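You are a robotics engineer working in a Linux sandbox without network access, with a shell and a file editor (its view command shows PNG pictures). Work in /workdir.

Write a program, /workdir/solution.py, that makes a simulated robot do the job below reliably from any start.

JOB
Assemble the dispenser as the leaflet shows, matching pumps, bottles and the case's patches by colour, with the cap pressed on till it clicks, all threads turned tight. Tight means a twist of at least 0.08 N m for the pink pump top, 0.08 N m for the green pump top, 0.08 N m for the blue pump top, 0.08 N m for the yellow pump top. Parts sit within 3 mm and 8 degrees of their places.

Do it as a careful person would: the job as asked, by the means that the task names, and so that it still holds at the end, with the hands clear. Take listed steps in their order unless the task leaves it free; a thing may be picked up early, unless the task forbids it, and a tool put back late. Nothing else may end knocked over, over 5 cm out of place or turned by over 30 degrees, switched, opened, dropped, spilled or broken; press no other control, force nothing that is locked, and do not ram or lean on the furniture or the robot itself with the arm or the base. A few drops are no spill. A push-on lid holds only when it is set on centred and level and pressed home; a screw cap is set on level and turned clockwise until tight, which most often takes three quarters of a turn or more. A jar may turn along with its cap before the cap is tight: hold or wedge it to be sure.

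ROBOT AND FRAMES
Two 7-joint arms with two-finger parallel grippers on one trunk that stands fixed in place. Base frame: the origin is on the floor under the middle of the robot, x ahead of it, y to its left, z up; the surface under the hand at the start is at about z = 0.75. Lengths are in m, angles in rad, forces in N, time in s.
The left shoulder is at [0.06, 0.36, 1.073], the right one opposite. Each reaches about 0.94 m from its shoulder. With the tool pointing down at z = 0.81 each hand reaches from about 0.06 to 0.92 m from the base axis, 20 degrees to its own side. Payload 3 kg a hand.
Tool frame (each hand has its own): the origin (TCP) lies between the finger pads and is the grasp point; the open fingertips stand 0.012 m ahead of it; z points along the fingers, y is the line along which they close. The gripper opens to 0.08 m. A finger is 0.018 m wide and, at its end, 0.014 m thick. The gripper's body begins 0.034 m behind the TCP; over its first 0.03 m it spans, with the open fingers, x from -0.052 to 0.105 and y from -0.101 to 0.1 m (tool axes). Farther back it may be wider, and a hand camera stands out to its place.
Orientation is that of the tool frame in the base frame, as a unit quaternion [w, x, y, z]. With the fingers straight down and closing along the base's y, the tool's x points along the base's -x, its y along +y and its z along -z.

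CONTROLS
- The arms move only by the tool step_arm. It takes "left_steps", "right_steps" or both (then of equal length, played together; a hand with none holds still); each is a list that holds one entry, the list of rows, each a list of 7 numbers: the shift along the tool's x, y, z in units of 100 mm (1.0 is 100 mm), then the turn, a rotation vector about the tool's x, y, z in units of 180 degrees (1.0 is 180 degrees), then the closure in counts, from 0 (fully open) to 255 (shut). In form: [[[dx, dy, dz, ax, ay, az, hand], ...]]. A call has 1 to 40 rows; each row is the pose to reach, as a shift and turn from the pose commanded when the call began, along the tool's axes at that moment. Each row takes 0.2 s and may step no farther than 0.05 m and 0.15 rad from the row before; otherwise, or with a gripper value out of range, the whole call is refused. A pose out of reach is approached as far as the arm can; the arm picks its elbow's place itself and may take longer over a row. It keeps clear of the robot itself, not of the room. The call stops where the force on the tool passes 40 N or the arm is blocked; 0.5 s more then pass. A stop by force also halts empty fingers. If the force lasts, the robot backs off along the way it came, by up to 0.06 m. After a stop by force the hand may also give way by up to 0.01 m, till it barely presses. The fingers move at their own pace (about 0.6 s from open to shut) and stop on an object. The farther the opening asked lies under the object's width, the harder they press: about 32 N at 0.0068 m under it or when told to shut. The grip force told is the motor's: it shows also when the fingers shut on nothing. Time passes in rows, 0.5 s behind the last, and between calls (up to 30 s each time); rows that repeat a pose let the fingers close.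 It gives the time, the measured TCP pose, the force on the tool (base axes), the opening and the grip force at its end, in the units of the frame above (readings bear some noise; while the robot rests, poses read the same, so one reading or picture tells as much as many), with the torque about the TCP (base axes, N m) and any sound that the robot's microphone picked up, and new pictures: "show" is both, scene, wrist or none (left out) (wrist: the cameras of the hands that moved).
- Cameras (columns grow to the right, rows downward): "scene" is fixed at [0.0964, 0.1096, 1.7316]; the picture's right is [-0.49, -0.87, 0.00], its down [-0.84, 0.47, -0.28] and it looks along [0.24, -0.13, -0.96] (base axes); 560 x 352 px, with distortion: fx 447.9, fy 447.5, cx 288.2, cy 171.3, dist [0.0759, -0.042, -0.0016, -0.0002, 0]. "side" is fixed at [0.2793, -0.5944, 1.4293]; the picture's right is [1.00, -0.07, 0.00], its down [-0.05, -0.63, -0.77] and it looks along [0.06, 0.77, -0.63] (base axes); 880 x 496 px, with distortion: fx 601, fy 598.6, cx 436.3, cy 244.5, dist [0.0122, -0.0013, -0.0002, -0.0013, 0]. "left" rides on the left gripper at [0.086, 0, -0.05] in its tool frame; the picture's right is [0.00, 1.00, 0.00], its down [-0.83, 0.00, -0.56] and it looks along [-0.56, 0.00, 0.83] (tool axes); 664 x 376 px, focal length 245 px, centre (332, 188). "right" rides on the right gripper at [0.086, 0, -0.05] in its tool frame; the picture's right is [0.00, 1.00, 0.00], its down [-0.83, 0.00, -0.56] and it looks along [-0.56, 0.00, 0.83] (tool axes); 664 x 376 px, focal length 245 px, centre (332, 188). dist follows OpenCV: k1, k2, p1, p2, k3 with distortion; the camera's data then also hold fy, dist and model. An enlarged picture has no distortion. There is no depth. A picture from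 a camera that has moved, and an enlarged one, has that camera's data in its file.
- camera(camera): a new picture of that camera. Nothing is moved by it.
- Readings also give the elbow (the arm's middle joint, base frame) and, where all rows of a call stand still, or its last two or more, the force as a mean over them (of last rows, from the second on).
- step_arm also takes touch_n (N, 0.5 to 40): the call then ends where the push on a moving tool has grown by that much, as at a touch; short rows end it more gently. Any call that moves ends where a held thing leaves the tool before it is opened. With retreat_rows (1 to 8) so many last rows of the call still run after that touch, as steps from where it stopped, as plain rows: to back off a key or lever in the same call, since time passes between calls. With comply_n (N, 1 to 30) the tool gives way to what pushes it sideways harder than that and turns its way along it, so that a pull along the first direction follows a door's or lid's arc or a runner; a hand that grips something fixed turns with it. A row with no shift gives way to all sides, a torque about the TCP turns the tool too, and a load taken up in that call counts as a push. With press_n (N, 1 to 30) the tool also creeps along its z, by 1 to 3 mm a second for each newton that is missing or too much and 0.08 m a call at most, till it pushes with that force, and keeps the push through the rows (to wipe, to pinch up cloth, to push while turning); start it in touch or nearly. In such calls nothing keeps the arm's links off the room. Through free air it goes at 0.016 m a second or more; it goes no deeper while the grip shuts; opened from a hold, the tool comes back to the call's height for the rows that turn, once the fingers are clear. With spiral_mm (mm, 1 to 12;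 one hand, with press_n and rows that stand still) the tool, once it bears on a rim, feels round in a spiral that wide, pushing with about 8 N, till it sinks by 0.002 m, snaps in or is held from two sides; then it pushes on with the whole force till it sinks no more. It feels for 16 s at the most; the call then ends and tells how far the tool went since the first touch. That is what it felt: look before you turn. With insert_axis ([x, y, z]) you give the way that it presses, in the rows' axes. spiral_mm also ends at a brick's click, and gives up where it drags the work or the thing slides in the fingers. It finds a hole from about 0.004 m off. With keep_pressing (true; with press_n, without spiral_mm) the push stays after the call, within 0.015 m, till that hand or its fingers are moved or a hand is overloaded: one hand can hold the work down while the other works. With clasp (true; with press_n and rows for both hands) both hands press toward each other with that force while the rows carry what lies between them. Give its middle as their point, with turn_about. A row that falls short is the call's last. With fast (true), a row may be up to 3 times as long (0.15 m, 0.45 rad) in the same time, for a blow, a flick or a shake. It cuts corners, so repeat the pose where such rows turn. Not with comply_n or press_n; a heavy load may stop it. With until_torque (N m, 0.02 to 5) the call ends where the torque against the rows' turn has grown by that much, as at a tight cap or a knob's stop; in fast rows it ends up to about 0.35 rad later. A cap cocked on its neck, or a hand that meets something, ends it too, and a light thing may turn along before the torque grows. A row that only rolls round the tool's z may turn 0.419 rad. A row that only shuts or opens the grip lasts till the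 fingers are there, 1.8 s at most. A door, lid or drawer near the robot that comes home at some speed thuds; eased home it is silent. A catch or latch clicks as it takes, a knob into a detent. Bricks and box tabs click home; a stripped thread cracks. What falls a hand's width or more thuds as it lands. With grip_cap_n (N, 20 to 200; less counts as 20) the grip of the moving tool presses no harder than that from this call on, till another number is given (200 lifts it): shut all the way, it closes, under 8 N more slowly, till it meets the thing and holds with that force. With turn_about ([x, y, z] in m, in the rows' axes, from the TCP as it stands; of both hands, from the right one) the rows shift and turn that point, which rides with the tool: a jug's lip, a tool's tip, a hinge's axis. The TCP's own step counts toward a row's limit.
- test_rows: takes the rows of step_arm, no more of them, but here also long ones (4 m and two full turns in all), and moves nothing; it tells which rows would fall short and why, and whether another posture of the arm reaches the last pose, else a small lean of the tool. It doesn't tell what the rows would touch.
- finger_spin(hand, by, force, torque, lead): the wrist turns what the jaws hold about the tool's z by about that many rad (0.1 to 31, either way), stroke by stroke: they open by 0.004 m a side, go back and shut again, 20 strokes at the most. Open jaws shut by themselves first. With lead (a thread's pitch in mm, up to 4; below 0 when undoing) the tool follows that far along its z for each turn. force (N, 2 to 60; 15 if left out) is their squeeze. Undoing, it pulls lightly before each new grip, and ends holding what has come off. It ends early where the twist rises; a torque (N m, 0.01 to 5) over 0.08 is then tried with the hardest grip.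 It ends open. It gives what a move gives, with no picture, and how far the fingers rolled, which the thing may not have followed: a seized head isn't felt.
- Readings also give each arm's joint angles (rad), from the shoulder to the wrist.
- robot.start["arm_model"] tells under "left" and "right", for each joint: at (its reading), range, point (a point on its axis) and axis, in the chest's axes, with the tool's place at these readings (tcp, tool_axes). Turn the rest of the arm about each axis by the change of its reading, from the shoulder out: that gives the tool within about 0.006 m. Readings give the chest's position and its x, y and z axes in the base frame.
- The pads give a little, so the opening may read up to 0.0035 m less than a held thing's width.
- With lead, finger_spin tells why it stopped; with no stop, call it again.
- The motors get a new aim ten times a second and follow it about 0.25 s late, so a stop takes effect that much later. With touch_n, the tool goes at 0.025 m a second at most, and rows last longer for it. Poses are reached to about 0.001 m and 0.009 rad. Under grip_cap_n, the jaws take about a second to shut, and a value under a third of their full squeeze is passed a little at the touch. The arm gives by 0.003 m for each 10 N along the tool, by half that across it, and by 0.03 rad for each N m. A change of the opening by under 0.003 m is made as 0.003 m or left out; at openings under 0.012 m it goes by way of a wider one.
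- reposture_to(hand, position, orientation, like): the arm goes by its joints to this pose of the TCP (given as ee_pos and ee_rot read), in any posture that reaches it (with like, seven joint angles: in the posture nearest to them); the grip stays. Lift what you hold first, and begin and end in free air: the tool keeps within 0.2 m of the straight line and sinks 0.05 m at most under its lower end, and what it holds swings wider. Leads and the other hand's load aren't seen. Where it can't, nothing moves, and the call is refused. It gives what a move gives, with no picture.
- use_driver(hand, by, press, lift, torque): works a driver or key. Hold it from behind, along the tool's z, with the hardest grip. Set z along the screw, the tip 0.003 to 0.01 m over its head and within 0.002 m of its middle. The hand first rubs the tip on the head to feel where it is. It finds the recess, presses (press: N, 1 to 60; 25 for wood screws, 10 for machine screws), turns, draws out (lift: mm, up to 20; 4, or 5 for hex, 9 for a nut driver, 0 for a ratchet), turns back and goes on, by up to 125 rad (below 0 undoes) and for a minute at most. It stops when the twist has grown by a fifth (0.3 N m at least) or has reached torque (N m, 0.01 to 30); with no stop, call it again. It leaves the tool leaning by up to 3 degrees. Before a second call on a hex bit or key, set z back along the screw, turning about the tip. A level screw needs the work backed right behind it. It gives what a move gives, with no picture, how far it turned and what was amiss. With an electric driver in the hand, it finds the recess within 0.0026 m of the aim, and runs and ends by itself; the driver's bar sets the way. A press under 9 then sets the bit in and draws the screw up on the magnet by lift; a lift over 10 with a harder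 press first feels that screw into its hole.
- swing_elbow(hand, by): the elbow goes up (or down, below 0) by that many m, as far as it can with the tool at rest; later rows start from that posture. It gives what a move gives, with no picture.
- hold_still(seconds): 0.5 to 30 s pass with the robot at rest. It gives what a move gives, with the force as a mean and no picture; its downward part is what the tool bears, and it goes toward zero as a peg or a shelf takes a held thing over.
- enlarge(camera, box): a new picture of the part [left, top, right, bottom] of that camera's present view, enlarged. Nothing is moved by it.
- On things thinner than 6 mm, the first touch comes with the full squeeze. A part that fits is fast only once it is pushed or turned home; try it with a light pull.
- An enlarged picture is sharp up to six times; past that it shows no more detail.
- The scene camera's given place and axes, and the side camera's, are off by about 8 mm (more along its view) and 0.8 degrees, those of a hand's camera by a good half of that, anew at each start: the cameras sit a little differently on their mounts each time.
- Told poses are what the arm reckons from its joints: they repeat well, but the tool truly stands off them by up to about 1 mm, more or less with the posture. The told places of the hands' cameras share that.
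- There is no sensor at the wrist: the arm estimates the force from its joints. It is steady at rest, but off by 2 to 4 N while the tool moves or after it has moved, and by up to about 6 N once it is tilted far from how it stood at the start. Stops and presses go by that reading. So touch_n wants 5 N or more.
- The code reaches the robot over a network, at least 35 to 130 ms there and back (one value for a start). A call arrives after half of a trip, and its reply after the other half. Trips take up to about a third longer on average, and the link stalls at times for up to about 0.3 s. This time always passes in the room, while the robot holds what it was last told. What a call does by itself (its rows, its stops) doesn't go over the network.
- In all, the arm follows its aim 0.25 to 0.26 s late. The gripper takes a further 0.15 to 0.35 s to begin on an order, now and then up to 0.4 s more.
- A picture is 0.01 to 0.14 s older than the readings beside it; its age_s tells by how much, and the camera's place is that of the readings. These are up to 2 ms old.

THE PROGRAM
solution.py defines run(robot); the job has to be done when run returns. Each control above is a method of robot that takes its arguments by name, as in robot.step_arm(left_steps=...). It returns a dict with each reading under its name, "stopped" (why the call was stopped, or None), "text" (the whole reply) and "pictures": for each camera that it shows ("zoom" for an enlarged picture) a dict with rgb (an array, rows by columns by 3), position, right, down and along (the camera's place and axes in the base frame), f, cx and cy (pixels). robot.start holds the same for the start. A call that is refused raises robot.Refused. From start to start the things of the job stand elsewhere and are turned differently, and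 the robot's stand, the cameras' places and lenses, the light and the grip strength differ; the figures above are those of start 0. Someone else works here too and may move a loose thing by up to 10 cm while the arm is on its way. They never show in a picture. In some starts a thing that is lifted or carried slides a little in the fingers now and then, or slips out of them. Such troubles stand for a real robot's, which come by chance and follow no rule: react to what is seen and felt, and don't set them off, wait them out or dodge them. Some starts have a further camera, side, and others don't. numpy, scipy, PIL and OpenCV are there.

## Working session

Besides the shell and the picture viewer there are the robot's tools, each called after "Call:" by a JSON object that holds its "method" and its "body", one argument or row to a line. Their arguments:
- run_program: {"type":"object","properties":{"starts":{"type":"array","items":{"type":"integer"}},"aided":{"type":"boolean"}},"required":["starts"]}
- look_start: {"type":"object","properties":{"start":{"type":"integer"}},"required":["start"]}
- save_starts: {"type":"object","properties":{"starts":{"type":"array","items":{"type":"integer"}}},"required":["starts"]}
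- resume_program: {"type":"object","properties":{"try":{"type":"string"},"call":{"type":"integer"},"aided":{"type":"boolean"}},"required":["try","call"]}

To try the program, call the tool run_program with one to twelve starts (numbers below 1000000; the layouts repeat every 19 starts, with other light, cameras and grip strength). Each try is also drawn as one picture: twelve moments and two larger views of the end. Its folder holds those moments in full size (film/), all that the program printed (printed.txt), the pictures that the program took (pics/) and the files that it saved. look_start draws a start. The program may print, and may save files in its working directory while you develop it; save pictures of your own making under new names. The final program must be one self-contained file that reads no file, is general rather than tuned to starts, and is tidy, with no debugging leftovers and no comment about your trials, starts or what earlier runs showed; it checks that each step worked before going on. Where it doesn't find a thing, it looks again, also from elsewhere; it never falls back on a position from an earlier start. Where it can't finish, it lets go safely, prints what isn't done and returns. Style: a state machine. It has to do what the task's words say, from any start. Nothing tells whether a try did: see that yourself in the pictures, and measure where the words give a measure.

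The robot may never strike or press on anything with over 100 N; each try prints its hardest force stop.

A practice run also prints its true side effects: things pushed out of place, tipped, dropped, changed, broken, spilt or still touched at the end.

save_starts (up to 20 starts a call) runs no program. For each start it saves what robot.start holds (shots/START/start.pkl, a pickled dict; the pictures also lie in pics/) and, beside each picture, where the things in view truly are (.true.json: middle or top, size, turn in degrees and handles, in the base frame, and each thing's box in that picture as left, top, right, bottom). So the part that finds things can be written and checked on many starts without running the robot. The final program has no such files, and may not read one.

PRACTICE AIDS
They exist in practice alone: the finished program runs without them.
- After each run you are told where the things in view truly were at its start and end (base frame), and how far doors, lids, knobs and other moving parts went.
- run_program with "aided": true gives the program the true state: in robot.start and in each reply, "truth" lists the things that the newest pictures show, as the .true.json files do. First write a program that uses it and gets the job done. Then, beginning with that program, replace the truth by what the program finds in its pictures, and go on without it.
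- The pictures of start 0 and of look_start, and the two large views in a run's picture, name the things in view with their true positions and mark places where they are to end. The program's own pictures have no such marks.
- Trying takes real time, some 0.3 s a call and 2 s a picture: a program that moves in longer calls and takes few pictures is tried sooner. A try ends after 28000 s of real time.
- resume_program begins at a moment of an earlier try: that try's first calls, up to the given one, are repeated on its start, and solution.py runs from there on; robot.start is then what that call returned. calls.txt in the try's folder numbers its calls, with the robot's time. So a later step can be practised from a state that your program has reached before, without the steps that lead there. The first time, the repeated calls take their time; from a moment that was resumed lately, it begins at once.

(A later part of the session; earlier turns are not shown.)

```bash
cd /workdir; sed -n 22,118p dev/s2.py; cat dev/s3.py
```

```text
    def __init__(self, picture, lens, opening):
        self.rgb, self.focal, self.lens = picture["rgb"], picture["f"], lens
        self.centre = np.array([picture["cx"], picture["cy"]]) - 0.5
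        self.size = np.array(self.rgb.shape[1::-1])
        axes = np.c_[picture["right"], picture["down"], picture["along"]]
        self.told = Pose(picture["position"], Rotation.from_matrix(axes).as_matrix())
        self.tool = self.told @ CAMERA.inverse()
        self.blockers = [self.tool.apply(corners) for corners in finger_blocks(opening)]
        self.maps = {}
        logs = np.log(cv2.GaussianBlur(self.rgb.astype(np.float32), (0, 0), 0.7) + 4)
        light = logs.mean(axis=2)
        if lens.cast is None:
            tint = logs - light[..., None]
            greys = (light > np.percentile(light, 55)) & (np.abs(tint).max(axis=2) < 0.2)
            lens.cast = np.median(tint[greys], axis=0) if greys.any() else np.zeros(3, np.float32)
        red, green, blue = np.moveaxis(logs - lens.cast, 2, 0)
        self.maps["plain"] = np.dstack([light, (red - green) * 0.707, (red + green - 2 * blue) * 0.408])

    @property
    def camera(self):
        return self.told @ self.lens.error

    def project(self, points):
        camera = self.camera
        local = (points - camera.pos) @ camera.rot
        return local[..., :2] / np.maximum(local[..., 2:], MM) * self.focal + self.centre

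    def rays(self, pixels):
        flat = (pixels - self.centre) / self.focal
        return np.concatenate([flat, np.ones_like(flat[..., :1])], axis=-1) @ self.camera.rot.T

    def map(self, material):
        """How much each pixel looks like the material, from 0 to 1."""
        if material not in self.maps:
            self.maps[material] = self.make_map(material).astype(np.float32)
        return self.maps[material]

    def make_map(self, material):
        light, reddish, yellowish = np.moveaxis(self.maps["plain"], 2, 0)
        hue, strength = np.arctan2(yellowish, reddish), np.hypot(reddish, yellowish)

        def near(degrees, width):
            return ramp(np.abs(wrap(hue - degrees * DEG)) / DEG, width + 12, width)

        if material == "light":
            return light
        if material == "open":
            return self.without(np.ones_like(light), self.blockers)
        if material == "yellow":
            return ramp(yellowish - 2.6 * reddish, 0.08, 0.36) * near(85, 18)
        if material == "wood":
            bright = ramp(light - np.percentile(light, 70), -1.3, -0.9)
            return ramp(strength, 0.1, 0.32) * near(66, 10) * bright * (1 - self.map("yellow"))
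        if material == "pink":
            return ramp(strength, 0.06, 0.24) * near(3, 22) * ramp(strength, 0.95, 0.7)
        if material == "green":
            return ramp(strength, 0.07, 0.24) * near(160, 25)
        return ramp(strength, 0.06, 0.26) * near(243, 25)

    def blocked(self, point_sets):
        """The same view, less what lies within the outlines of these convex point sets."""
        view = copy.copy(self)
        view.maps = dict(self.maps, open=self.without(self.map("open"), point_sets))
        return view

    def without(self, image, point_sets):
        """The image with the outlines of these convex point sets blanked, and a little more."""
        image = image.copy()
        for points in point_sets:
            hull = cv2.convexHull(self.project(points).round().astype(np.int32))
            margin = 1.5 * MM * self.focal / np.linalg.norm(points[0] - self.told.pos)
            cv2.fillConvexPoly(image, hull, 0)
            cv2.polylines(image, [hull], True, 0, int(2 * margin) + 1)
        return image

    def read(self, image, pixels):
        """The image's values at these pixels; 0 outside of the picture."""
        column = np.clip(pixels[..., 0] + 0.5, -1, self.size[0]).astype(int)
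        row = np.clip(pixels[..., 1] + 0.5, -1, self.size[1]).astype(int)
        inside = (pixels.min(axis=-1) >= 0) & (column < self.size[0]) & (row < self.size[1])
        return image[row * inside, column * inside] * inside


def matched_features(views):
    """Rows of two view numbers and one feature's ray in each of those cameras' axes."""
    sift = cv2.SIFT_create(1500, contrastThreshold=0.02, enable_precise_upscale=True)
    features = []
    for view in views:
        keys, codes = sift.detectAndCompute(cv2.cvtColor(view.rgb, cv2.COLOR_RGB2GRAY), None)
        features.append(([(np.array(key.pt) - view.centre) / view.focal for key in keys], codes))
    rows = []
    for i, j in itertools.combinations(range(len(views)), 2):
        (first, first_codes), (second, second_codes) = features[i], features[j]
        if np.linalg.norm(views[i].told.pos - views[j].told.pos) < 0.02 or min(len(first), len(second)) < 2:
            continue
        for best, other in cv2.BFMatcher().knnMatch(first_codes, second_codes, k=2):


# --------------------------------------------------------------------------- the table

class Leaflet:
    """The leaning leaflet, as an obstacle.  Its pose is that of the middle of its lower edge."""

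    HALF_WIDTH, LEAN, HEIGHT, DEPTH = 0.21, 0.153, 0.265, 0.195

    def __init__(self, pose, margin):
        self.pose, self.margin = pose, margin

    @classmethod
    def among(cls, points, views):
        """Find the leaning plane on which most of these points lie, then its edges in the views."""
        points = points[(points[:, 2] > TABLE + 0.02) & (points[:, 2] < TABLE + 0.3)]
        best = (0, None, None)
        for yaw in np.arange(-30, 30, 0.5) * DEG:
            foot = points[:, :2] @ [np.cos(yaw), np.sin(yaw)] - (points[:, 2] - TABLE) * cls.LEAN / cls.HEIGHT
            on_plane = np.abs(foot - foot[::5, None]) < 2 * MM
            if on_plane.size and on_plane.sum(axis=1).max() > best[0]:
                chosen = on_plane[on_plane.sum(axis=1).argmax()]
                best = (chosen.sum(), upright(Z * TABLE, yaw) @ Pose(X * np.median(foot[chosen])), chosen)
        count, pose, chosen = best
        if count < 30:
            return None
        along = np.sort(pose.inverse().apply(points[chosen])[:, 1])
        within = np.searchsorted(along, along + 2 * cls.HALF_WIDTH)
        first = (within - np.arange(len(along))).argmax()
        pose = pose @ Pose(Y * (along[first] + along[within[first] - 1]) / 2)
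        face = np.array([(share * cls.LEAN, side * cls.HALF_WIDTH, share * cls.HEIGHT)
                         for share, side in ((0, -1), (0, 1), (1, 1), (1, -1))])
        sheet = Shape([Solid(None, face + X * MM, face + X * 2 * MM)],
                      [Mark("plain", face, unit(np.array([-cls.HEIGHT, 0, cls.LEAN])))])
        guesses = [pose @ Pose(Y * aside) for aside in np.arange(-40, 41, 10) * MM]
        found, quality = max((fit(sheet, guess, views, (2, 5, 0, 0, 0, 0.3), axes=pose.rot) for guess in guesses),
                             key=lambda result: result[1])
        return cls(found, 0.01) if quality > 0.45 else cls(pose, 0.03)

    def height(self, points):
        """Its height over the table above these points."""
        back, along = np.moveaxis(self.pose.inverse().apply(points)[..., :2], -1, 0)
        covered = (np.abs(along) < self.HALF_WIDTH + self.margin) & (back > 0) & (back < self.DEPTH)
        return covered * (np.minimum(back / self.LEAN, 1) * self.HEIGHT + 2 * MM)


class Table:
    """What is known about the things on the table, and the ways to find them in pictures."""

    def __init__(self):
        self.leaflet = None
        self.bare = None
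        self.board = Thing("board", board_shape(), 0.4)
        self.rack = Thing("rack", rack_shape(), 0.45)
        self.case = Thing("case", case_shape(), 0.42)
        self.cap = Thing("cap", cap_shape(), 0.57)
        self.bottles = {colour: Thing(colour + " bottle", bottle_shape(colour), colour=colour) for colour in COLOURS}
        self.pumps = {colour: Thing(colour + " pump", pump_shape(colour), colour=colour) for colour in COLOURS}
        self.tight = set()

    def all_things(self):
        return [self.board, self.rack, self.case, *self.bottles.values(), *self.pumps.values(), self.cap]

    def things(self, *but):
        """The things on the table whose poses are known."""
        return [thing for thing in self.all_things()
                if thing.pose is not None and not thing.held and thing not in but]

    def opaque(self, *but):
        return self.things(self.cap, *but)

    def is_pump(self, thing):
        return thing in self.pumps.values()

    def is_dispenser(self, thing):
        """Is it a bottle with its pump screwed tight?"""
        return thing.colour in self.tight

    def home(self, thing):
        """What the thing goes into, and its place there."""
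        if thing is self.cap:
            return self.case, Z * CAP_SEAT
        if self.is_pump(thing):
            return self.bottles[thing.colour], Z * PUMP_LOOSE
        return self.case, np.array([*np.multiply(CELLS[thing.colour], CELL_OFFSET), CASE_FLOOR])

    def at_home(self, thing):
        host, place = self.home(thing)
        known = self.things()
        return (thing in known and host in known and thing.stands
                and np.linalg.norm(host.pose.apply(place) - thing.pose.pos) < 7 * MM)

    def note_arrivals(self):
        """A pump on its bottle is one thing with it from now on, and a dispenser goes along with the case."""
        for colour, bottle in self.bottles.items():
            pump = self.pumps.get(colour)
            if pump is not None and self.at_home(pump):
                nozzle = pump.pose.yaw - THREAD_TURN - bottle.pose.yaw      # where it will point once it is tight
                bottle.put(spun(bottle.pose, nozzle - wrap(nozzle, 90 * DEG)))
                bottle.shape = dispenser_shape(colour, PUMP_LOOSE)
                del self.pumps[colour]
            elif self.is_dispenser(bottle) and self.at_home(bottle):
                bottle.put(Pose(self.home(bottle)[1]), self.case)

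    def in_socket(self, thing):
        if thing not in self.things() or not thing.stands:
            return False
        gaps = self.board.pose.apply(SOCKETS) - thing.pose.pos
        return np.linalg.norm(gaps[:, :2], axis=1).min() < 12 * MM and abs(gaps[0, 2]) < 6 * MM

    def strays(self):
        """Bottles that go into sockets ahead of their turn: those that could be knocked over,
        and those that lie where the dispensers in the case would bar the hand."""
        return [bottle for bottle in self.bottles.values()
                if bottle.pose is not None and not self.is_dispenser(bottle) and not self.in_socket(bottle)
                and (bottle.stands or np.linalg.norm(bottle.middle - (self.case.pose or Pose()).pos) < 0.14)]

    def remoteness(self, points):
        """How far these points are from the middle of the work."""
        return np.linalg.norm(points - self.board.pose.pos - [0, -0.08, 0], axis=-1)

    def allowed(self, middles):
        """Where a thing of the job may be: near the board and not inside of the leaflet."""
        if self.board.pose is None:
            return np.linalg.norm(middles - [0.5, 0, TABLE], axis=1) < 0.65
        near = self.remoteness(middles) < 0.5
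        return near if self.leaflet is None else near & (self.leaflet.height(middles) < 0.04)

    def rested(self, thing, pose):
        """The pose as it must be if the thing stands or lies flat on a known top; otherwise None."""
        if pose.tilt < 7 * DEG:
            rot = turn(Z * pose.yaw)
        elif abs(pose.tilt - 90 * DEG) < 5 * DEG and not self.is_pump(thing):
            rot = lying(heading(pose.axis))
        else:
            return None
        level = Pose(pose.apply(thing.shape.middle) - rot @ thing.shape.middle, rot)
        foot = level.pos[2] if pose.tilt < 7 * DEG else level.apply(thing.shape.points)[:, 2].min()
        rise = min(TABLE + np.array([0, BOARD_TOP, RACK_TOP]) - foot, key=abs)
        return level.shifted(Z * rise) if abs(rise) < 4.5 * MM else None

    def measure(self, thing, guess, views, shift=3, others=()):
        """Fit a thing near a guess that may be off by that many mm.

        Returns its pose and the share of its edges that were found."""
        def fitted(start, *spread):
            return fit(thing.shape, start, views, spread, self.opaque(thing) + list(others),
                       start.apply(thing.shape.middle))

        yaw = 0 if self.is_pump(thing) else shift * MM / np.abs(thing.shape.points[:, :2]).max() / DEG
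        tries = []
        if guess.tilt > 25 * DEG:
            yaw = 2 * shift
            pose, quality = fitted(guess, shift, shift, 2, 4, 4, yaw)
            tries.append((levelled(pose, DEG if self.is_pump(thing) else 90 * DEG), quality))
        elif thing not in (self.board, self.rack, self.case):
            tries.append(fitted(guess, shift, shift, 1.5, 3, 3, yaw))
        rested = self.rested(thing, tries[0][0] if tries else guess)
        if rested is not None:
            pose, quality = fitted(rested, shift, shift, 0, 0, 0, yaw)
            tries.append((pose, quality + 0.08))
        return max(tries, key=lambda result: result[1], default=(guess, 0.0))

    def confirm(self, thing, views, shift=3, others=()):
        """Is the thing still about where it was?  If so, note its pose as it is now seen."""
        pose, quality = self.measure(thing, thing.pose, views, shift, others)
        if quality >= thing.least_quality:
            thing.put(pose)
        return quality >= thing.least_quality

    def in_sight(self, thing, view, others):
        edges = visible_edges(thing.shape, thing.pose, view, self.opaque(thing) + list(others))
        return sum(len(points) for _, points, _, _ in edges) >= 25

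    def height_error(self, views):
        """How much higher than they are the standing things appear in these views."""
        rises = [fit(thing.shape, thing.pose, views, (3, 3, 3, 0, 0, 0), self.opaque(thing))[0].pos - thing.pose.pos
                 for thing in self.opaque() if thing.pose.tilt < 0.01 * DEG]
        return np.mean(rises, axis=0)[2] if len(rises) > 3 else 0.0

    def find(self, thing, views):
        """Search the views for a thing, and note its pose, or None."""
        thing.put(None)
        best, shift = 0, 8 if thing in (self.board, self.rack) else 4
        for score, guess in self.candidates(thing, views):
            pose, quality = self.measure(thing, guess, views, shift)
            if thing is not self.board:
                quality -= max(0, self.remoteness(pose.pos) - 0.4) + 0.05 * (pose.tilt > 25 * DEG)
            if score > 0.4 and quality >= thing.least_quality and score + quality > best:
                best = score + quality
                thing.put(pose)

    def update(self, views):
        """Bring all that lies free on the table up to date."""
        free = [thing for thing in self.all_things() if thing.host is None]
        lost = [thing for thing in free if thing.pose is None or not self.confirm(thing, views)]
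        for thing in lost:
            thing.put(None)
        for thing in lost:
            if thing is self.board or self.board.pose is not None:
                self.find(thing, views)
        if self.board.pose is not None:
            self.note_arrivals()
            self.bare = BareTable(self, views)

    def candidates(self, thing, views):
        """Likely poses of a thing, with their scores."""
        ways = np.arange(0, 360, 15) * DEG
        floors = [TABLE, TABLE + BOARD_TOP]

        def found(floors, turns, count=3, leaning=False):
            explained = [] if thing is self.board else self.opaque(self.board, self.rack)
            explained += [self.board] * (thing is self.rack)
            return search(thing.shape, floors, np.array(turns), views, self.allowed, explained, count, leaning)

        if thing in (self.board, self.rack):
            return found([TABLE], [turn(Z * yaw) for yaw in np.arange(-80, 81, 10) * DEG])
        if thing is self.case:
            return found([TABLE] + floors, [turn(Z * way) for way in ways])
        host, place = self.home(thing)
        at_home = [(0.5, host.pose @ Pose(place))] if thing.handled and host.pose is not None else []
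        if thing is self.cap:
            return at_home + self.cap_candidates(views)
        if self.is_pump(thing):
            rot = (self.rack.pose or Pose()).rot
            likely = [(score, Pose(pose.pos, rot)) for score, pose in found([TABLE + RACK_TOP - PUMP_TUBE], [rot], 2)]
        else:
            likely = found(floors, [np.eye(3)], 2)
            likely += [(score, spun(pose, yaw * DEG)) for score, pose in likely[:1] for yaw in (30, 60)]
        likely += found(floors, [lying(way) for way in ways])
        if thing.handled or max([score for score, _ in likely], default=0) < 0.7:
            slants = [turn(Z * way) @ turn(Y * tilt * DEG) for way in ways for tilt in range(15, 175, 12)]
            leaning = found([TABLE] + floors + [TABLE + SOCKET_TOP], slants, leaning=True)
            for score, pose in leaning[:1]:         # the spots tell little of which end is which, and of its roll
                ends = (pose, pose.turned(pose.rot[:, 1] * np.pi, pose.apply(thing.shape.middle)))
                leaning += [(score, spun(end, roll * DEG)) for end in ends for roll in (0, 30, 60)][1:]
            likely += leaning
        return at_home + likely

    def cap_candidates(self, views):
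        """The cap has no colour of its own, so its outline is tried all over the table."""
        board = self.board
        local = block(range(-220, 160, 5), range(-400, 300, 5), [0])
        local = local[self.allowed(board.pose.apply(local) + X * 0.05)]
        for thing in self.opaque(board):
            own = (thing.pose.inverse() @ board.pose).apply(local)
            nearest = np.clip(own, thing.shape.points.min(axis=0), thing.shape.points.max(axis=0))
            local = local[np.linalg.norm(own - nearest, axis=1) > 0.02]
        half = board.shape.points.max(axis=0)
        outward = (local - np.clip(local, -half, half)) @ board.pose.rot.T
        gap = np.linalg.norm(outward, axis=1, keepdims=True)
        slope = (gap < 0.04) * BOARD_TOP / (gap + 0.035)        # it leans where it overhangs the board
        places = np.tile(board.pose.apply(local) + Z * slope * 0.035, (9, 1))
        rotations = np.vstack([turn(np.cross(Z, unit(outward)) * slope) @ turn(Z * yaw)
                               for yaw in np.arange(0, 90, 10) * DEG])
        wide = [view for view in views if view.focal < 1.5 * FOCAL]
        scores = outline_scores(self.cap.shape, places, rotations, wide, self.opaque(board))
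        return [(scores[i], Pose(places[i], rotations[i]))
                for i in distinct(scores, places, rotations[:, :, 2], 0.015, 10)]


class BareTable:
    """A map, in 1 mm cells, of where the pictures show nothing but the table's top."""

    SIZE, COARSE = np.array([800, 1200]), 4

    def __init__(self, table, views):
        self.corner = table.board.pose.pos[:2] - [0.35, 0.7]
        cells = np.indices(self.SIZE // self.COARSE).transpose(1, 2, 0) * self.COARSE + self.COARSE / 2
        self.points = np.dstack([self.corner + cells * MM, np.full(cells.shape[:2], TABLE)])
        solids = [piece for thing in table.things() for piece in thing.pieces]
        votes = seen = 0
        for view in views:
            plain = cv2.GaussianBlur(view.map("plain"), (0, 0), 1.0)
            light = plain[..., 0]
            rough = np.hypot(cv2.Sobel(light, -1, 1, 0), cv2.Sobel(light, -1, 0, 1)) / 8
            even = (cv2.dilate(rough, np.ones((3, 3))) < 0.025) & (np.hypot(plain[..., 1], plain[..., 2]) < 0.12)
            even &= light > np.percentile(light, 80) - 0.9
            pixels = view.project(self.points)
            in_sight = view.read(view.without(view.map("open"), solids), pixels)
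            votes, seen = votes + in_sight * view.read(even, pixels), seen + in_sight
        bare = (votes > 0.6 * seen).astype(np.uint8)
        self.mask = np.kron(bare, np.ones((self.COARSE, self.COARSE), np.uint8))
        for thing in table.things(table.board, table.rack):     # what they hide or shade is bare, too
            cv2.fillConvexPoly(self.mask, self.outline(thing.points), 1)
            cv2.polylines(self.mask, [self.outline(thing.points)], True, 1, 70)

    def cells(self, points):
        return np.clip(((points[..., :2] - self.corner) / MM).astype(int), 0, self.SIZE - 1)

    def outline(self, points):
        return cv2.convexHull(self.cells(points)[:, ::-1].astype(np.int32))


class Relief:
    """The height of everything on the table, for keeping the hand and its load clear."""

    MARGINS = np.array([1.5, 3, 6, 12]) * MM
    UNKNOWN = 0.03                  # the height taken for whatever else lies on the table

    def __init__(self, table, without=None):
        self.bare, self.remoteness = table.bare, table.remoteness
        heights = np.where(self.bare.mask, 0, self.UNKNOWN).astype(np.float32)
        pieces = [piece for thing in table.things(without) for piece in thing.pieces]
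        for points in sorted(pieces, key=lambda points: points[:, 2].max()):
            cv2.fillConvexPoly(heights, self.bare.outline(points), float(points[:, 2].max() - TABLE))
        if table.leaflet is not None:
            sheet = np.kron(table.leaflet.height(self.bare.points), np.ones((self.bare.COARSE,) * 2))
            heights = np.maximum(heights, sheet.astype(np.float32))
        self.heights, self.grown, grown_by = heights, [], 0
        for margin in self.MARGINS:
            more = int(margin / MM) - grown_by
            heights = cv2.dilate(heights, cv2.getStructuringElement(cv2.MORPH_ELLIPSE, (2 * more + 1,) * 2))
            self.grown.append(heights + TABLE + margin)
            grown_by += more

    def lift(self, points, level=-1):
        """How far these points must rise to be clear by that level's margin."""
        row, column = self.bare.cells(points).T
        return (self.grown[level][row, column] - points[:, 2]).max()

    def blocked(self, points):
        """The share of these points that lie inside of something."""
        row, column = self.bare.cells(points).T
        return np.mean(self.heights[row, column] + TABLE > points[:, 2])

    def level(self, points):
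        """How many of the margins these points keep."""
        return sum(self.lift(points, level) <= 0 for level in range(len(self.MARGINS)))

    def free_spots(self, radius, near, count):
        """Places on the bare table with that much room round them, the nearest first."""
        room = cv2.distanceTransform((self.heights == 0).astype(np.uint8), cv2.DIST_L2, 5)[::30, ::30]
        spots = np.argwhere(room * MM > radius) * 30 * MM + self.bare.corner
        spots = np.c_[spots, np.full(len(spots), TABLE)]
        spots = spots[self.remoteness(spots) < 0.42]
        return spots[np.argsort(np.linalg.norm(spots - near, axis=1))[:count]]
```

```bash
cd /workdir; cat dev/s4.py
```

```text
# ---------------------------------------------------------------------------- the arms

class Setback(Exception):
    """A step did not work out."""


class Arm:
    """One arm with its hand and camera."""

    OPEN = 0.08
    UPPER_ARM, FOREARM, FOREARM_DIP = 0.3266, 0.3928, 12.1 * DEG
    HAND_LENGTH, HAND_OFFSET = 0.207, 0.088         # from the wrist to the tool, along and across it
    ROLL_RANGE = 2.68                               # either way from the middle of the last joint's range

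    def __init__(self, robot, name):
        self.robot, self.name, self.lens = robot, name, Lens()
        side = 1 if name == "left" else -1
        self.shoulder = np.array([0.06, 0.36 * side, 1.073])
        self.roll_middle = -45 * DEG * side
        self.rest = Pose([0.36, 0.36 * side, 1.42], pointing_down())
        self.ready = Pose([0.45, 0.15 * side, 1.18], pointing_down())
        self.reading, self.correction, self.asked_opening, self.heard = robot.start, Pose(), self.OPEN, []

    def call(self, control, **arguments):
        reply = getattr(self.robot, control)(**arguments)
        if self.name + "_ee_pos" in reply:
            self.reading = reply
        if reply.get("heard"):
            self.heard.append(str(reply["heard"]))
        return reply

    @property
    def told(self):
        w, x, y, z = self.reading[self.name + "_ee_rot"]
        return Pose(self.reading[self.name + "_ee_pos"], Rotation.from_quat([x, y, z, w]).as_matrix())

    @property
    def pose(self):
        """The tool's pose, in agreement with the camera's place in the latest picture."""
        return self.told @ self.correction

    @property
    def opening(self):
        return self.reading[self.name + "_grip_width"]

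    def yaw(self, pose):
        """The tool's yaw, counted on through the wrist's range."""
        middle = heading(pose.pos - self.shoulder) + self.roll_middle
        return middle + wrap(heading(pose.rot[:, 1]) - 90 * DEG - middle)

    def posture(self, pose):
        """With the elbow up and the tool at that pose: the wrist's place, and the angles
        by which the tool points off the forearm's line, inward and aside."""
        forearm = outward = unit((pose.pos - self.shoulder) * [1, 1, 0])
        for _ in range(4):
            offset = forearm + 0.7 * outward
            offset = unit(offset - (offset @ pose.axis) * pose.axis)
            wrist = pose.pos - self.HAND_LENGTH * pose.axis - self.HAND_OFFSET * offset
            out = wrist - self.shoulder
            reach, outward = np.linalg.norm(out), unit(out * [1, 1, 0])
            cosine = (self.FOREARM ** 2 + reach ** 2 - self.UPPER_ARM ** 2) / (2 * self.FOREARM * reach)
            slope = np.arcsin(out[2] / reach) - np.arccos(np.clip(cosine, -1, 1)) - self.FOREARM_DIP
            forearm = outward * np.cos(slope) + Z * np.sin(slope)
        inward = wrap(slope - np.arctan2(pose.axis[2], pose.axis @ outward))
        return wrist, inward, np.arcsin(pose.axis[1] * outward[0] - pose.axis[0] * outward[1])

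    def bulk(self, pose):
        """Points on the hand's body and under the wrist, with the tool at that pose."""
        return np.vstack([pose.apply(HAND_POINTS), self.posture(pose)[0] + block((-60, 0, 60), (-60, 0, 60), [-60])])

    def strain(self, pose):
        """A cost for how awkward the tool's pose is; infinite where it is out of reach."""
        if pose.axis[2] > -np.cos(54 * DEG) or abs(pose.rot[2, 1]) > 0.4:
            return np.inf
        wrist, inward, aside = self.posture(pose)
        reach, span = np.linalg.norm(wrist - self.shoulder), np.linalg.norm((wrist - self.shoulder)[:2])
        yaw = self.yaw(pose)
        roll = abs(yaw - heading(pose.pos - self.shoulder) - self.roll_middle)
        if span < 0.21 or reach > 0.716 or inward < -0.6 or roll > self.ROLL_RANGE:
            return np.inf
        return (40 * max(0, reach - 0.67) + 25 * max(0, 0.28 - span) + 3 * max(0, 0.2 - inward)
                + 0.8 * abs(aside) + 0.1 * abs(yaw) + max(0, roll - 2.3))

    def path(self, start, end, step=0.04, angle=0.13):
        """Poses on the straight way to the end, turning the way round that the wrist can."""
        first, last = self.yaw(start), self.yaw(end)
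        lean = turn(-Z * first) @ start.rot
        bend = turn_vector(turn(-Z * last) @ end.rot @ lean.T)
        count = np.ceil(max(np.linalg.norm(end.pos - start.pos) / step,
                            (abs(last - first) + np.linalg.norm(bend)) / angle, 1e-6))
        return [Pose(start.pos + (end.pos - start.pos) * t,
                     turn(Z * (first + (last - first) * t)) @ turn(bend * t) @ lean)
                for t in np.arange(1, count + 1) / count]

    def rows(self, poses):
        """The poses as rows; their turns count on past half a turn."""
        here, rows, last = self.pose.inverse(), [], np.zeros(3)
        for local in (here @ pose for pose in poses):
            short = turn_vector(local.rot)
            last = min(short, short - 2 * np.pi * unit(short), key=lambda way: np.linalg.norm(way - last))
            rows.append([*map(float, local.pos * 10), *map(float, last / np.pi), self.closure])
        return rows

    def play(self, rows, **options):
        return self.call("step_arm", **{self.name + "_steps": [rows]}, **options)["stopped"]

    def follow(self, poses, **options):
        """Go through the poses, one row each, as far as the arm can.  Returns what stopped it, or None."""
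        while poses:
            rows = list(itertools.takewhile(lambda row: np.linalg.norm(row[3:6]) < 0.9, self.rows(poses[:40])))
            if not rows or np.linalg.norm(rows[0][:3]) > 0.5 or np.linalg.norm(rows[0][3:6]) > 0.15 / np.pi:
                break
            stopped = self.play(rows, **options)
            if stopped:
                return stopped
            poses = poses[len(rows):]
        return None

    def go(self, *targets, step=0.04, tolerance=8 * MM):
        """Move in straight lines through free air, pausing at each target."""
        poses = []
        for start, end in zip((self.pose, *targets), targets):
            poses += self.path(start, end, step) + [end]
        stopped = self.follow(poses)
        if stopped:
            raise Setback(f"the {self.name} arm was stopped: {stopped}")
        if np.linalg.norm(self.pose.apply(Z * 0.05) - targets[-1].apply(Z * 0.05)) > tolerance:
            raise Setback(f"the {self.name} arm fell short")

    def settle(self, target, tolerance):
        """Go to the target and correct what remains across the table, as far as the arm can."""
        self.go(target, step=0.02)
        for _ in range(3):
            miss = self.pose.pos - target.pos
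            if np.linalg.norm(miss[:2]) < tolerance:
                break
            self.go(target.shifted(0.3 * miss))

    def feel(self, target, force=6, step=4 * MM):
        """Move slowly till the target or a touch."""
        return self.follow(self.path(self.pose, target, step), touch_n=force)

    def lower(self, target, slack):
        """Feel the way to the target; a first touch may be a false one.  Did it get that near?"""
        for force in (6, 8):
            self.feel(target, force)
            if self.pose.pos[2] - target.pos[2] < slack:
                return True
        return False

    def reaches(self, *targets):
        """Would the arm get through these poses, from where it is?"""
        poses = []
        for start, end in zip((self.pose, *targets), targets):
            poses += self.path(start, end, 0.4, 0.8)
        reply = self.call("test_rows", **{self.name + "_steps": [self.rows(poses[:40])]})
        return not reply.get(self.name + " hand would fall short")

    @property
    def wound_up(self):
        """Has the upper arm drifted far round its own axis?"""
        return abs(self.reading[self.name + "_joint angles"][2]) > 1.1

    def unwind(self):
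        """Go to the ready pose, in the posture that the arm had at first.  Begin high over everything."""
        x, y, z, w = map(float, Rotation.from_matrix(self.ready.rot).as_quat())
        stopped = self.call("reposture_to", hand=self.name, position=self.ready.pos.tolist(), orientation=[w, x, y, z],
                            like=self.robot.start[self.name + "_joint angles"])["stopped"]
        if stopped:
            raise Setback(f"the {self.name} arm was stopped: {stopped}")

    @property
    def closure(self):
        return int(np.clip(round(255 * (1 - self.asked_opening / self.OPEN)), 0, 255))

    def open_to(self, opening):
        self.asked_opening = opening
        self.play([[0, 0, 0, 0, 0, 0, self.closure]])

    def look(self, points=None, share=1.0):
        """A picture of that share of the camera's field or, given points, of the part that shows them."""
        middle = PICTURE_SIZE / 2
        if points is not None:
            local = (self.pose @ CAMERA @ self.lens.error).inverse().apply(points)
            pixels = np.clip(local[:, :2] / np.maximum(local[:, 2:], MM) * FOCAL + middle, 0, PICTURE_SIZE)
            low, high = pixels.min(axis=0) - 10, pixels.max(axis=0) + 10
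            middle, share = (low + high) / 2, max(((high - low) / PICTURE_SIZE).max(), 0.2)
        if share > 0.9:
            picture = self.call("camera", camera=self.name)["pictures"][self.name]
        else:
            half = PICTURE_SIZE / 2 * share
            middle = np.clip(middle, half, PICTURE_SIZE - half)
            box = [int(round(value)) for value in (*(middle - half), *(middle + half))]
            picture = self.call("enlarge", camera=self.name, box=box)["pictures"]["zoom"]
        view = View(picture, self.lens, self.opening)
        self.correction = self.told.inverse() @ view.tool
        return view

    @staticmethod
    def viewpoint(point, yaw, pitch, height):
        """The tool's pose, at that height, from which the camera looks straight at the point."""
        rot = pointing_down(yaw * DEG, pitch * DEG)
        along, offset = rot @ CAMERA.axis, rot @ CAMERA.pos
        return Pose(point + along * (height + offset[2] - point[2]) / along[2] - offset, rot)


# ---------------------------------------------------------------------- grasps and goals

Grasp = namedtuple("Grasp", "cost tool width opening")      # tool: its pose in the thing's frame


def grasp_at(height, yaw, pitch, width, opening, cost=0.0, aside=0.0):
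    """A grasp on the thing's axis, or that far aside of it toward the camera; in mm and degrees."""
    place = Z * height - turn(Z * yaw * DEG) @ X * aside
    return Grasp(cost + abs(pitch) / 30, Pose(place * MM, pointing_down(yaw * DEG, pitch * DEG)),
                 width * MM, opening * MM)


def release_opening(grasp):
    """The least opening for letting go.  A nozzle that points at a finger needs more, or it is hooked."""
    nozzle = grasp.width < 20 * MM and abs(grasp.tool.rot[0, 1]) > 0.8
    return min(round(grasp.width + (15 if nozzle else 8) * MM, 3), Arm.OPEN)


def finger_reach(pitch):
    """How far the fingertips' corners reach under the grasp point, in mm."""
    return 11 * np.cos(pitch * DEG) + 9 * np.sin(abs(pitch) * DEG)


def collar_grasps(collar_height):
    """Grasps on the collar of an upright pump whose lower edge is at that height."""
    askew = {15: 0.6, 30: 0.3, 60: 0.3, 75: 0.6} if collar_height else {}      # a bottle's side would glare
    return [grasp_at(collar_height / MM + 3.2 + finger_reach(pitch), yaw, pitch, 19, 36,
                     abs(aside) / 10 + askew.get(yaw % 90, 0) + max(0, pitch - 20) / 15, aside)
            for yaw in range(0, 360, 15) for pitch in (0, 15, 30, 45, 52, -15, -30, -38, -45)
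            for aside in ((0, 5, -5) if collar_height and abs(pitch) < 20 else (0,))]


def body_grasps(pitches):
    return [grasp_at(68, yaw, pitch, 22.6, opening, cost) for yaw in range(0, 360, 90)
            for pitch in pitches for opening, cost in ((40, 0), (31, 0.3))]


def neck_grasps():
    return [grasp_at(92.5, yaw, 0, 14.4, 28, 1.0) for yaw in range(0, 360, 15)]


def screwing_grasp(yaw):
    return grasp_at(PUMP_LOOSE / MM + 14, yaw, 0, 19, 34)


def cap_grasps():
    return [grasp_at(54, yaw, pitch, 57.8, opening, cost + abs(pitch) / 8) for yaw in range(0, 360, 90)
            for pitch in (0, 12, -12) for opening, cost in ((80, 0), (70, 0.5))]


def raising_grasps(height, width, opening):
    """Slanting grasps on a lying thing, with which the hand can also hold it upright."""
    return [grasp_at(height, 0, -pitch, width, opening, aside=max(0, finger_reach(90 - pitch) + 3.5 - width / 2))
            for pitch in (40, 45, 49, 53)]


def shifting_grasps(heights, width, opening):
    """Grasps from above on a lying or leaning thing, with which it can be laid down flat."""
    return [grasp_at(height, 90 - 90 * side, side * (slant - 90), width, opening,
                     aside=side * max(0, finger_reach(slant) + 3.5 - width / 2))._replace(cost=3 + abs(slant) / 12)
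            for height in heights for side in (1, -1) for slant in (0, 22, -22, 45, -45)]


def dragging_grasps(heights, thickness):
    """Shut fingertips set on top of a lying thing."""
    return [Grasp(0.0, Pose([-thickness / 2 - 11.5 * MM, 0, height * MM], lying(0).T @ pointing_down(yaw * DEG)), 0.0, 0.0)
            for height in heights for yaw in range(0, 360, 30)]


class Goal:
    """A place for a thing, in a host's frame or, with no host, in the base frame.

    looks: the heights above the place at which the hand stops to look and correct.
    slack: how far short of the place the thing may stop and still count as in."""

    def __init__(self, place, host=None, looks=(20 * MM,), slack=25 * MM, cost=0.0):
        self.place, self.host, self.looks, self.slack, self.cost = place, host, looks, slack, cost

    @property
    def pose(self):
        if self.host is None:
            return self.place
        pose = self.host.pose @ self.place
        return upright(pose.pos, pose.yaw)

    @property
    def mouth(self):
        """Points round the part of the host that takes the thing."""
        points = self.host.points
        return points[np.linalg.norm((points - self.pose.pos)[:, :2], axis=1) < 0.075]


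def socket_goal(board, place, cost=0.0):
    return Goal(place, board, (42 * MM,), 6 * MM, cost)


class Planner:
    """Chooses a grasp and a goal for a thing, such that the hand is clear and the arm at ease."""

    FINGER_COSTS = (np.inf, 1.5, 0.5, 0.1, 0)       # by the number of margins kept
    HAND_COSTS = (np.inf, np.inf, 2.5, 0.7, 0)

    def __init__(self, table, thing):
        self.thing, self.relief = thing, Relief(table, without=thing)

    def cost(self, arm, tool, opening):
        cost = arm.strain(tool)
        if cost < np.inf:
            cost += self.FINGER_COSTS[self.relief.level(tool.apply(finger_points(opening)))]
        if cost < np.inf:
            cost += self.HAND_COSTS[self.relief.level(arm.bulk(tool))]
        return cost

    def goal_cost(self, arm, grasp, goal):
        tool = goal.pose @ grasp.tool
        cost = goal.cost + self.cost(arm, tool, release_opening(grasp))
        if cost < np.inf and goal.host is not None:
            eye, mouth = tool.apply(CAMERA.pos) + Z * goal.looks[-1], goal.pose.pos + Z * goal.looks[-1]
            cost += 1.0 * (self.relief.lift(eye + (mouth - eye) * np.linspace(0, 0.8, 15)[:, None], 0) > 0)
        return cost

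    def choices(self, arm, grasps, goals):
        """The few best (cost, grasp, goal), the best first."""
        picks = [(grasp.cost + (0 if self.thing.held else self.cost(arm, self.thing.pose @ grasp.tool, grasp.opening)),
                  grasp) for grasp in grasps]
        pairs = [(cost + goal.cost + arm.strain(goal.pose @ grasp.tool), cost, grasp, goal)
                 for cost, grasp in picks for goal in goals if cost + goal.cost < np.inf]
        best = []
        for least, cost, grasp, goal in sorted(pairs, key=lambda pair: pair[0]):
            if least == np.inf or (len(best) == 8 and least > best[-1][0]):
                break
            cost += self.goal_cost(arm, grasp, goal)
            if cost < np.inf:
                best = sorted(best + [(cost, grasp, goal)], key=lambda choice: choice[0])[:8]
        return best
```

```bash
cd /workdir; sed -n 1,290p dev/s5.py
```

```text
# ----------------------------------------------------------------------------- the job

class Job:
    """The state machine.  Each state is a method that returns the next state, or None at the end.

    prepare -> survey -> decide, and from decide, step by step:
        approach -> grip -> carry -> insert [-> press] -> release -> check -> decide
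        approach -> drag -> decide
        approach -> screw -> decide
        change_arms or unwind -> decide
        finish
    A setback in any state leads to recover -> survey.  A load that won't go in goes by
    put_back to where it came from.  When a step has failed too often, the job ends in give_up."""

    PATIENCE = 7                    # setbacks for one step
    MOST_MOVES = 12                 # moves for one step
    MOST_SETBACKS, MOST_STATES = 20, 400        # for the whole job
    HOVER = 0.07
    CRUISE = TABLE + 0.125          # the hand and its load cross the table above this height
    TIGHT_TWIST = 0.15
    # where the camera looks, along the board (m), and the tool's yaw and pitch (degrees)
    VIEWPOINTS = [(0.03, 0, 20), (-0.05, 45, 5), (-0.15, 0, -15), (-0.29, 0, 15), (-0.11, -55, 15), (0.0, -100, 0)]
    # what is added to the aim, in turn, when a thing catches on the rim of its place
    NUDGES = np.array([(0, 0), (0, 0), (1, 0), (-1, 0), (0, 1), (0, -1), (2, 0), (-2, 0)]) * MM

    def __init__(self, robot):
        self.refused = robot.Refused
        self.arm, self.spare = Arm(robot, "left"), Arm(robot, "right")
        self.table = Table()
        self.step = "look over the table"
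        self.thing = self.grasp = self.goal = None
        self.action = None              # the state that follows the approach
        self.way_back = None            # the goal that is the place where the load came from
        self.seat = None                # the load's place in the hand, as last known for sure
        self.fumbles = 0                # setbacks since the load was taken
        self.balked = set()             # steps and arms for which no plan was within reach
        self.screwed, self.clicked, self.unwound = Counter(), False, False
        self.setbacks, self.moves, self.surveys = Counter(), Counter(), 0

    def run(self):
        state = self.prepare
        for count in itertools.count():
            if count == self.MOST_STATES or sum(self.setbacks.values()) >= self.MOST_SETBACKS:
                state = self.give_up
            try:
                state = state()
            except (Setback, self.refused) as setback:
                print(f"Setback ({self.step}): {setback}")
                self.setbacks[self.step] += 1
                state = self.recover if self.load or not self.exhausted else self.give_up
            if state is None:
                return

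    # -- what is known

    @property
    def load(self):
        return self.thing if self.thing is not None and self.thing.held else None

    @property
    def capping(self):
        return self.thing is self.table.cap and self.goal.host is self.table.case

    @property
    def exhausted(self):
        return self.setbacks[self.step] >= self.PATIENCE or self.moves[self.step] >= self.MOST_MOVES

    def in_case(self, colour):
        return self.table.bottles[colour].host is self.table.case

    def undone(self):
        steps = []
        for colour in COLOURS:
            if colour not in self.table.tight:
                steps.append(f"the {colour} pump is not screwed tight")
            if not self.in_case(colour):
                steps.append(f"the {colour} bottle is not in the case")
        return steps + ([] if self.clicked else ["the cap is not pressed on"])

    # -- states that look and think

    def prepare(self):
        """Both hands rise, and the spare one goes out of the way."""
        self.arm.go(self.arm.pose.shifted(Z * 0.1))
        self.spare.go(self.spare.pose.shifted(Z * 0.1), self.spare.rest)
        return self.survey

    def survey(self):
        """Look over the table from several places, other ones each time, and find everything."""
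        arm, table = self.arm, self.table
        wander = np.random.default_rng(self.surveys).uniform(-1, 1, 4) * min(self.surveys, 2)
        self.surveys += 1
        views = []
        if table.board.pose is None:
            for x, y in ((0.36, 0.15), (0.55, 0.05)):
                arm.go(Pose([x + 0.04 * wander[0], y + 0.1 * wander[1], 1.18], pointing_down(0, 15 * DEG)))
                views.append(self.overview())
            table.find(table.board, views)
            if table.board.pose is None:
                raise Setback("the board is not to be seen")
        for along, yaw, pitch in self.VIEWPOINTS:
            point = table.board.pose.pos + [0.02 + 0.02 * wander[0], along + 0.03 * wander[1], 0.04]
            pose = arm.viewpoint(point, yaw + 12 * wander[2], pitch + 4 * wander[3], self.survey_height())
            if arm.strain(pose) < np.inf:
                arm.go(pose, tolerance=np.inf)
                views += [self.overview(), self.overview(0.5)]
        if not arm.lens.calibrated:
            points = calibrate(arm.lens, views)
            table.leaflet = table.leaflet or Leaflet.among(points, views)
            table.update(views)
            arm.lens.error = arm.lens.error.shifted(Z @ CAMERA.rot * table.height_error(views))
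        table.update(views)
        if not arm.lens.calibrated:
            raise Setback("the pictures are too poor to measure by")
        if table.board.pose is None:
            raise Setback("the board is not to be seen")
        return self.decide

    def decide(self):
        """Choose the next step, and how to do it."""
        table = self.table
        if not self.undone():
            return self.finish
        if self.load:
            state = self.plan(self.load) if self.fumbles < 2 and not self.exhausted else None
            return state or (self.put_back if self.fumbles < 4 else self.let_go)
        if self.exhausted:
            return self.give_up
        if self.arm.wound_up and not self.unwound:
            return self.unwind
        self.unwound = False
        for bottle in table.strays():
            state = self.plan(bottle)
            if state:
                return state
        colour = next((colour for colour in COLOURS if not self.in_case(colour)), None)
        if colour is None:
            state = self.plan(table.cap)
        elif colour in table.tight or not table.in_socket(table.bottles[colour]):
            state = self.plan(table.bottles[colour])
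        elif colour in table.pumps:
            state = self.plan(table.pumps[colour])
        else:
            state = self.plan_screwing(table.bottles[colour])
        if state is None:
            raise Setback(f"there is no way to get at the {self.thing.name}")
        return state

    def unwind(self):
        self.unwound = True
        self.rise(self.arm.ready.pos[2])
        self.arm.unwind()
        return self.decide

    def change_arms(self):
        self.moves[self.step] += 1
        self.rise()
        self.arm.go(self.arm.rest)
        self.arm, self.spare = self.spare, self.arm
        self.arm.go(self.arm.ready)
        return self.decide if self.arm.lens.calibrated else self.survey

    # -- planning

    def plan(self, thing):
        """Choose arm, grasp and goal for moving the thing on.  Returns the state to begin with, or None."""
        table = self.table
        for_case = thing is table.cap or table.is_dispenser(thing)
        self.step, self.thing = f"move the {thing.name}" + " to the case" * for_case, thing
        for needed in [thing] + [table.home(thing)[0]] * (for_case or table.is_pump(thing)):
            if needed.pose is None:
                raise Setback(f"the {needed.name} is not to be seen")
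        planner = Planner(table, thing)
        for arm in [self.arm] if thing.held else sorted((self.arm, self.spare), key=lambda arm: arm.name):
            for grasps, goals in self.ways(thing, planner, arm):
                if thing.held:
                    grasps = [self.grasp._replace(tool=thing.place.inverse())]
                choices = planner.choices(arm, grasps, goals)
                if arm is not self.arm:
                    if choices and (self.step, arm.name) not in self.balked:
                        return self.change_arms
                    continue
                skip = max(0, self.setbacks[self.step] - 1)
                for _, self.grasp, self.goal in choices[skip:] + choices[:skip]:
                    ends = [self.tool_at(self.goal.looks[0]), self.tool_at(0)]
                    if not thing.held:
                        ends = [self.grasp_pose(self.HOVER), self.grasp_pose(0), self.grasp_pose(0.11)] + ends
                    if arm.reaches(*ends):
                        self.moves[self.step] += 1
                        self.action = self.grip if self.grasp.width else self.drag
                        return self.carry if thing.held else self.approach
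            if arm is self.arm:
                self.balked.add((self.step, arm.name))
        return None

    def plan_screwing(self, bottle):
        """Choose a grasp on the pump's collar from which the hand has room to turn."""
        self.step, self.thing, self.action = f"screw the {bottle.colour} pump tight", bottle, self.screw
        planner = Planner(self.table, bottle)

        def cost(arm, yaw):
            grasps = [screwing_grasp(yaw + swing) for swing in range(-90, 11, 20)]
            return sum(planner.cost(arm, bottle.pose @ grasp.tool, grasp.opening) for grasp in grasps)

        for arm in (self.arm, self.spare):
            least, yaw = min((cost(arm, yaw), yaw) for yaw in range(0, 360, 15))
            if least < np.inf:
                self.grasp = screwing_grasp(yaw)
                self.moves[self.step] += 1
                return self.approach if arm is self.arm else self.change_arms
        return None

    def ways(self, thing, planner, arm):
        """Lists of grasps and goals that bring the thing on, the most direct ones first."""
        table = self.table
        host, place = table.home(thing)
        if thing is table.cap:
            upright_grasps, hold = cap_grasps(), (50, 57.8, 80)
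            goals = [Goal(upright(place, yaw), host, (70 * MM, 14 * MM), 4 * MM) for yaw in QUARTERS]
        elif table.is_pump(thing):
            upright_grasps, hold = collar_grasps(0), (10, 19, 36)
            front = (table.case.pose or host.pose).yaw - host.pose.yaw
            goals = [Goal(upright(place, yaw + THREAD_TURN), host, (84 * MM, 30 * MM), 9 * MM,
                          0.15 * abs(wrap(yaw - front))) for yaw in QUARTERS]
        elif table.is_dispenser(thing):
            upright_grasps, hold = collar_grasps(PUMP_TIGHT), (88, 19, 36)
            goals = [Goal(upright(place, yaw), host, (118 * MM, 62 * MM), 8 * MM, 4.0 * bool(yaw))
                     for yaw in QUARTERS]
        else:
            bare = thing.colour in table.pumps
            upright_grasps = body_grasps((0, 20, 35, -20)) + neck_grasps() if bare else body_grasps([45])
            hold, goals = (66, 22.6, 38), self.socket_goals(planner, arm)
        if thing.stands and not thing.held:
            yield upright_grasps, goals
            return
        yield raising_grasps(*hold), goals
        spots = planner.relief.free_spots(0.06, thing.middle, 40)[::2]
        if not table.is_pump(thing):
            yield raising_grasps(*hold), [Goal(upright(spot, yaw), cost=np.linalg.norm(spot - thing.middle))
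                                          for spot in spots for yaw in np.arange(0, 360, 30) * DEG]
        goals, slope = [], np.clip(thing.pose.tilt - 90 * DEG, -25 * DEG, 25 * DEG)
        for spot, way in itertools.product(spots, np.arange(0, 360, 45) * DEG):
            place = thing.shape.resting(spot, lying(way))
            cost = min(planner.cost(arm, place @ grasp.tool, grasp.opening) for grasp in raising_grasps(*hold))
            goals.append(Goal(place, cost=3 * cost))
            if abs(slope) > 15 * DEG:
                goals.append(Goal(thing.shape.resting(spot, place.rot @ turn(Y * slope)), cost=3 * cost + 5))
        heights, width, opening = ([10], 19, 36) if table.is_pump(thing) else ([45, 25, 12, 66], 22.6, 38)
        yield shifting_grasps(heights, width, opening), goals
        if not thing.held:
            grasps = raising_grasps(*hold) + shifting_grasps(heights, width, opening)[::5]
            yield dragging_grasps(heights[:3], width * MM), self.drag_goals(thing, planner, arm, grasps)

    def drag_goals(self, thing, planner, arm, grasps):
        """Places to which a lying thing can slide freely, and where one of the grasps has room."""
        core = thing.pose.apply(block((-4, 4), (-8, 8), np.linspace(*thing.shape.middle[2] / MM + [-40, 40], 9)))
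        goals = []
        for length, way in itertools.product((0.04, 0.07, 0.1), np.arange(0, 360, 15) * DEG):
            shift = turn(Z * way) @ X * length
            rubs = sum(planner.relief.blocked(core + shift * share) for share in np.arange(0.005, length, 0.005) / length)
            place = thing.pose.shifted(shift)
            cost = min(planner.cost(arm, place @ grasp.tool, grasp.opening) + grasp.cost for grasp in grasps)
            goals.append(Goal(place, cost=cost + 10 * rubs + 10 * length))
        return goals

    def socket_goals(self, planner, arm):
        """The free sockets.  Those over which the arm is at ease for screwing cost least."""
        board = self.table.board
        goals = []
        for socket in SOCKETS:
            mouth = board.pose.apply(socket + block((-11, 0, 11), (-11, 0, 11), [19]))
            if planner.relief.lift(mouth, 0) < 0:
                cost = (min(arm.strain(Pose(mouth[4] + Z * 0.08, pointing_down())), 5)
                        + 3 * np.linalg.norm(mouth[4] - (self.table.rack.pose or board.pose).pos))
                goals += [socket_goal(board, upright(socket, yaw), cost) for yaw in QUARTERS]
        return goals

    # -- states that move a thing

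    def approach(self):
        """Bring the open hand over the thing, and see exactly where the thing is."""
        self.arm.asked_opening = self.grasp.opening
        self.travel(self.grasp_pose(self.HOVER))
        views = []
        for height in (self.HOVER, 0.03):
            self.arm.go(self.grasp_pose(height), step=0.02)
            views.append(self.arm.look(self.thing.points))
            if not self.table.confirm(self.thing, views):
```

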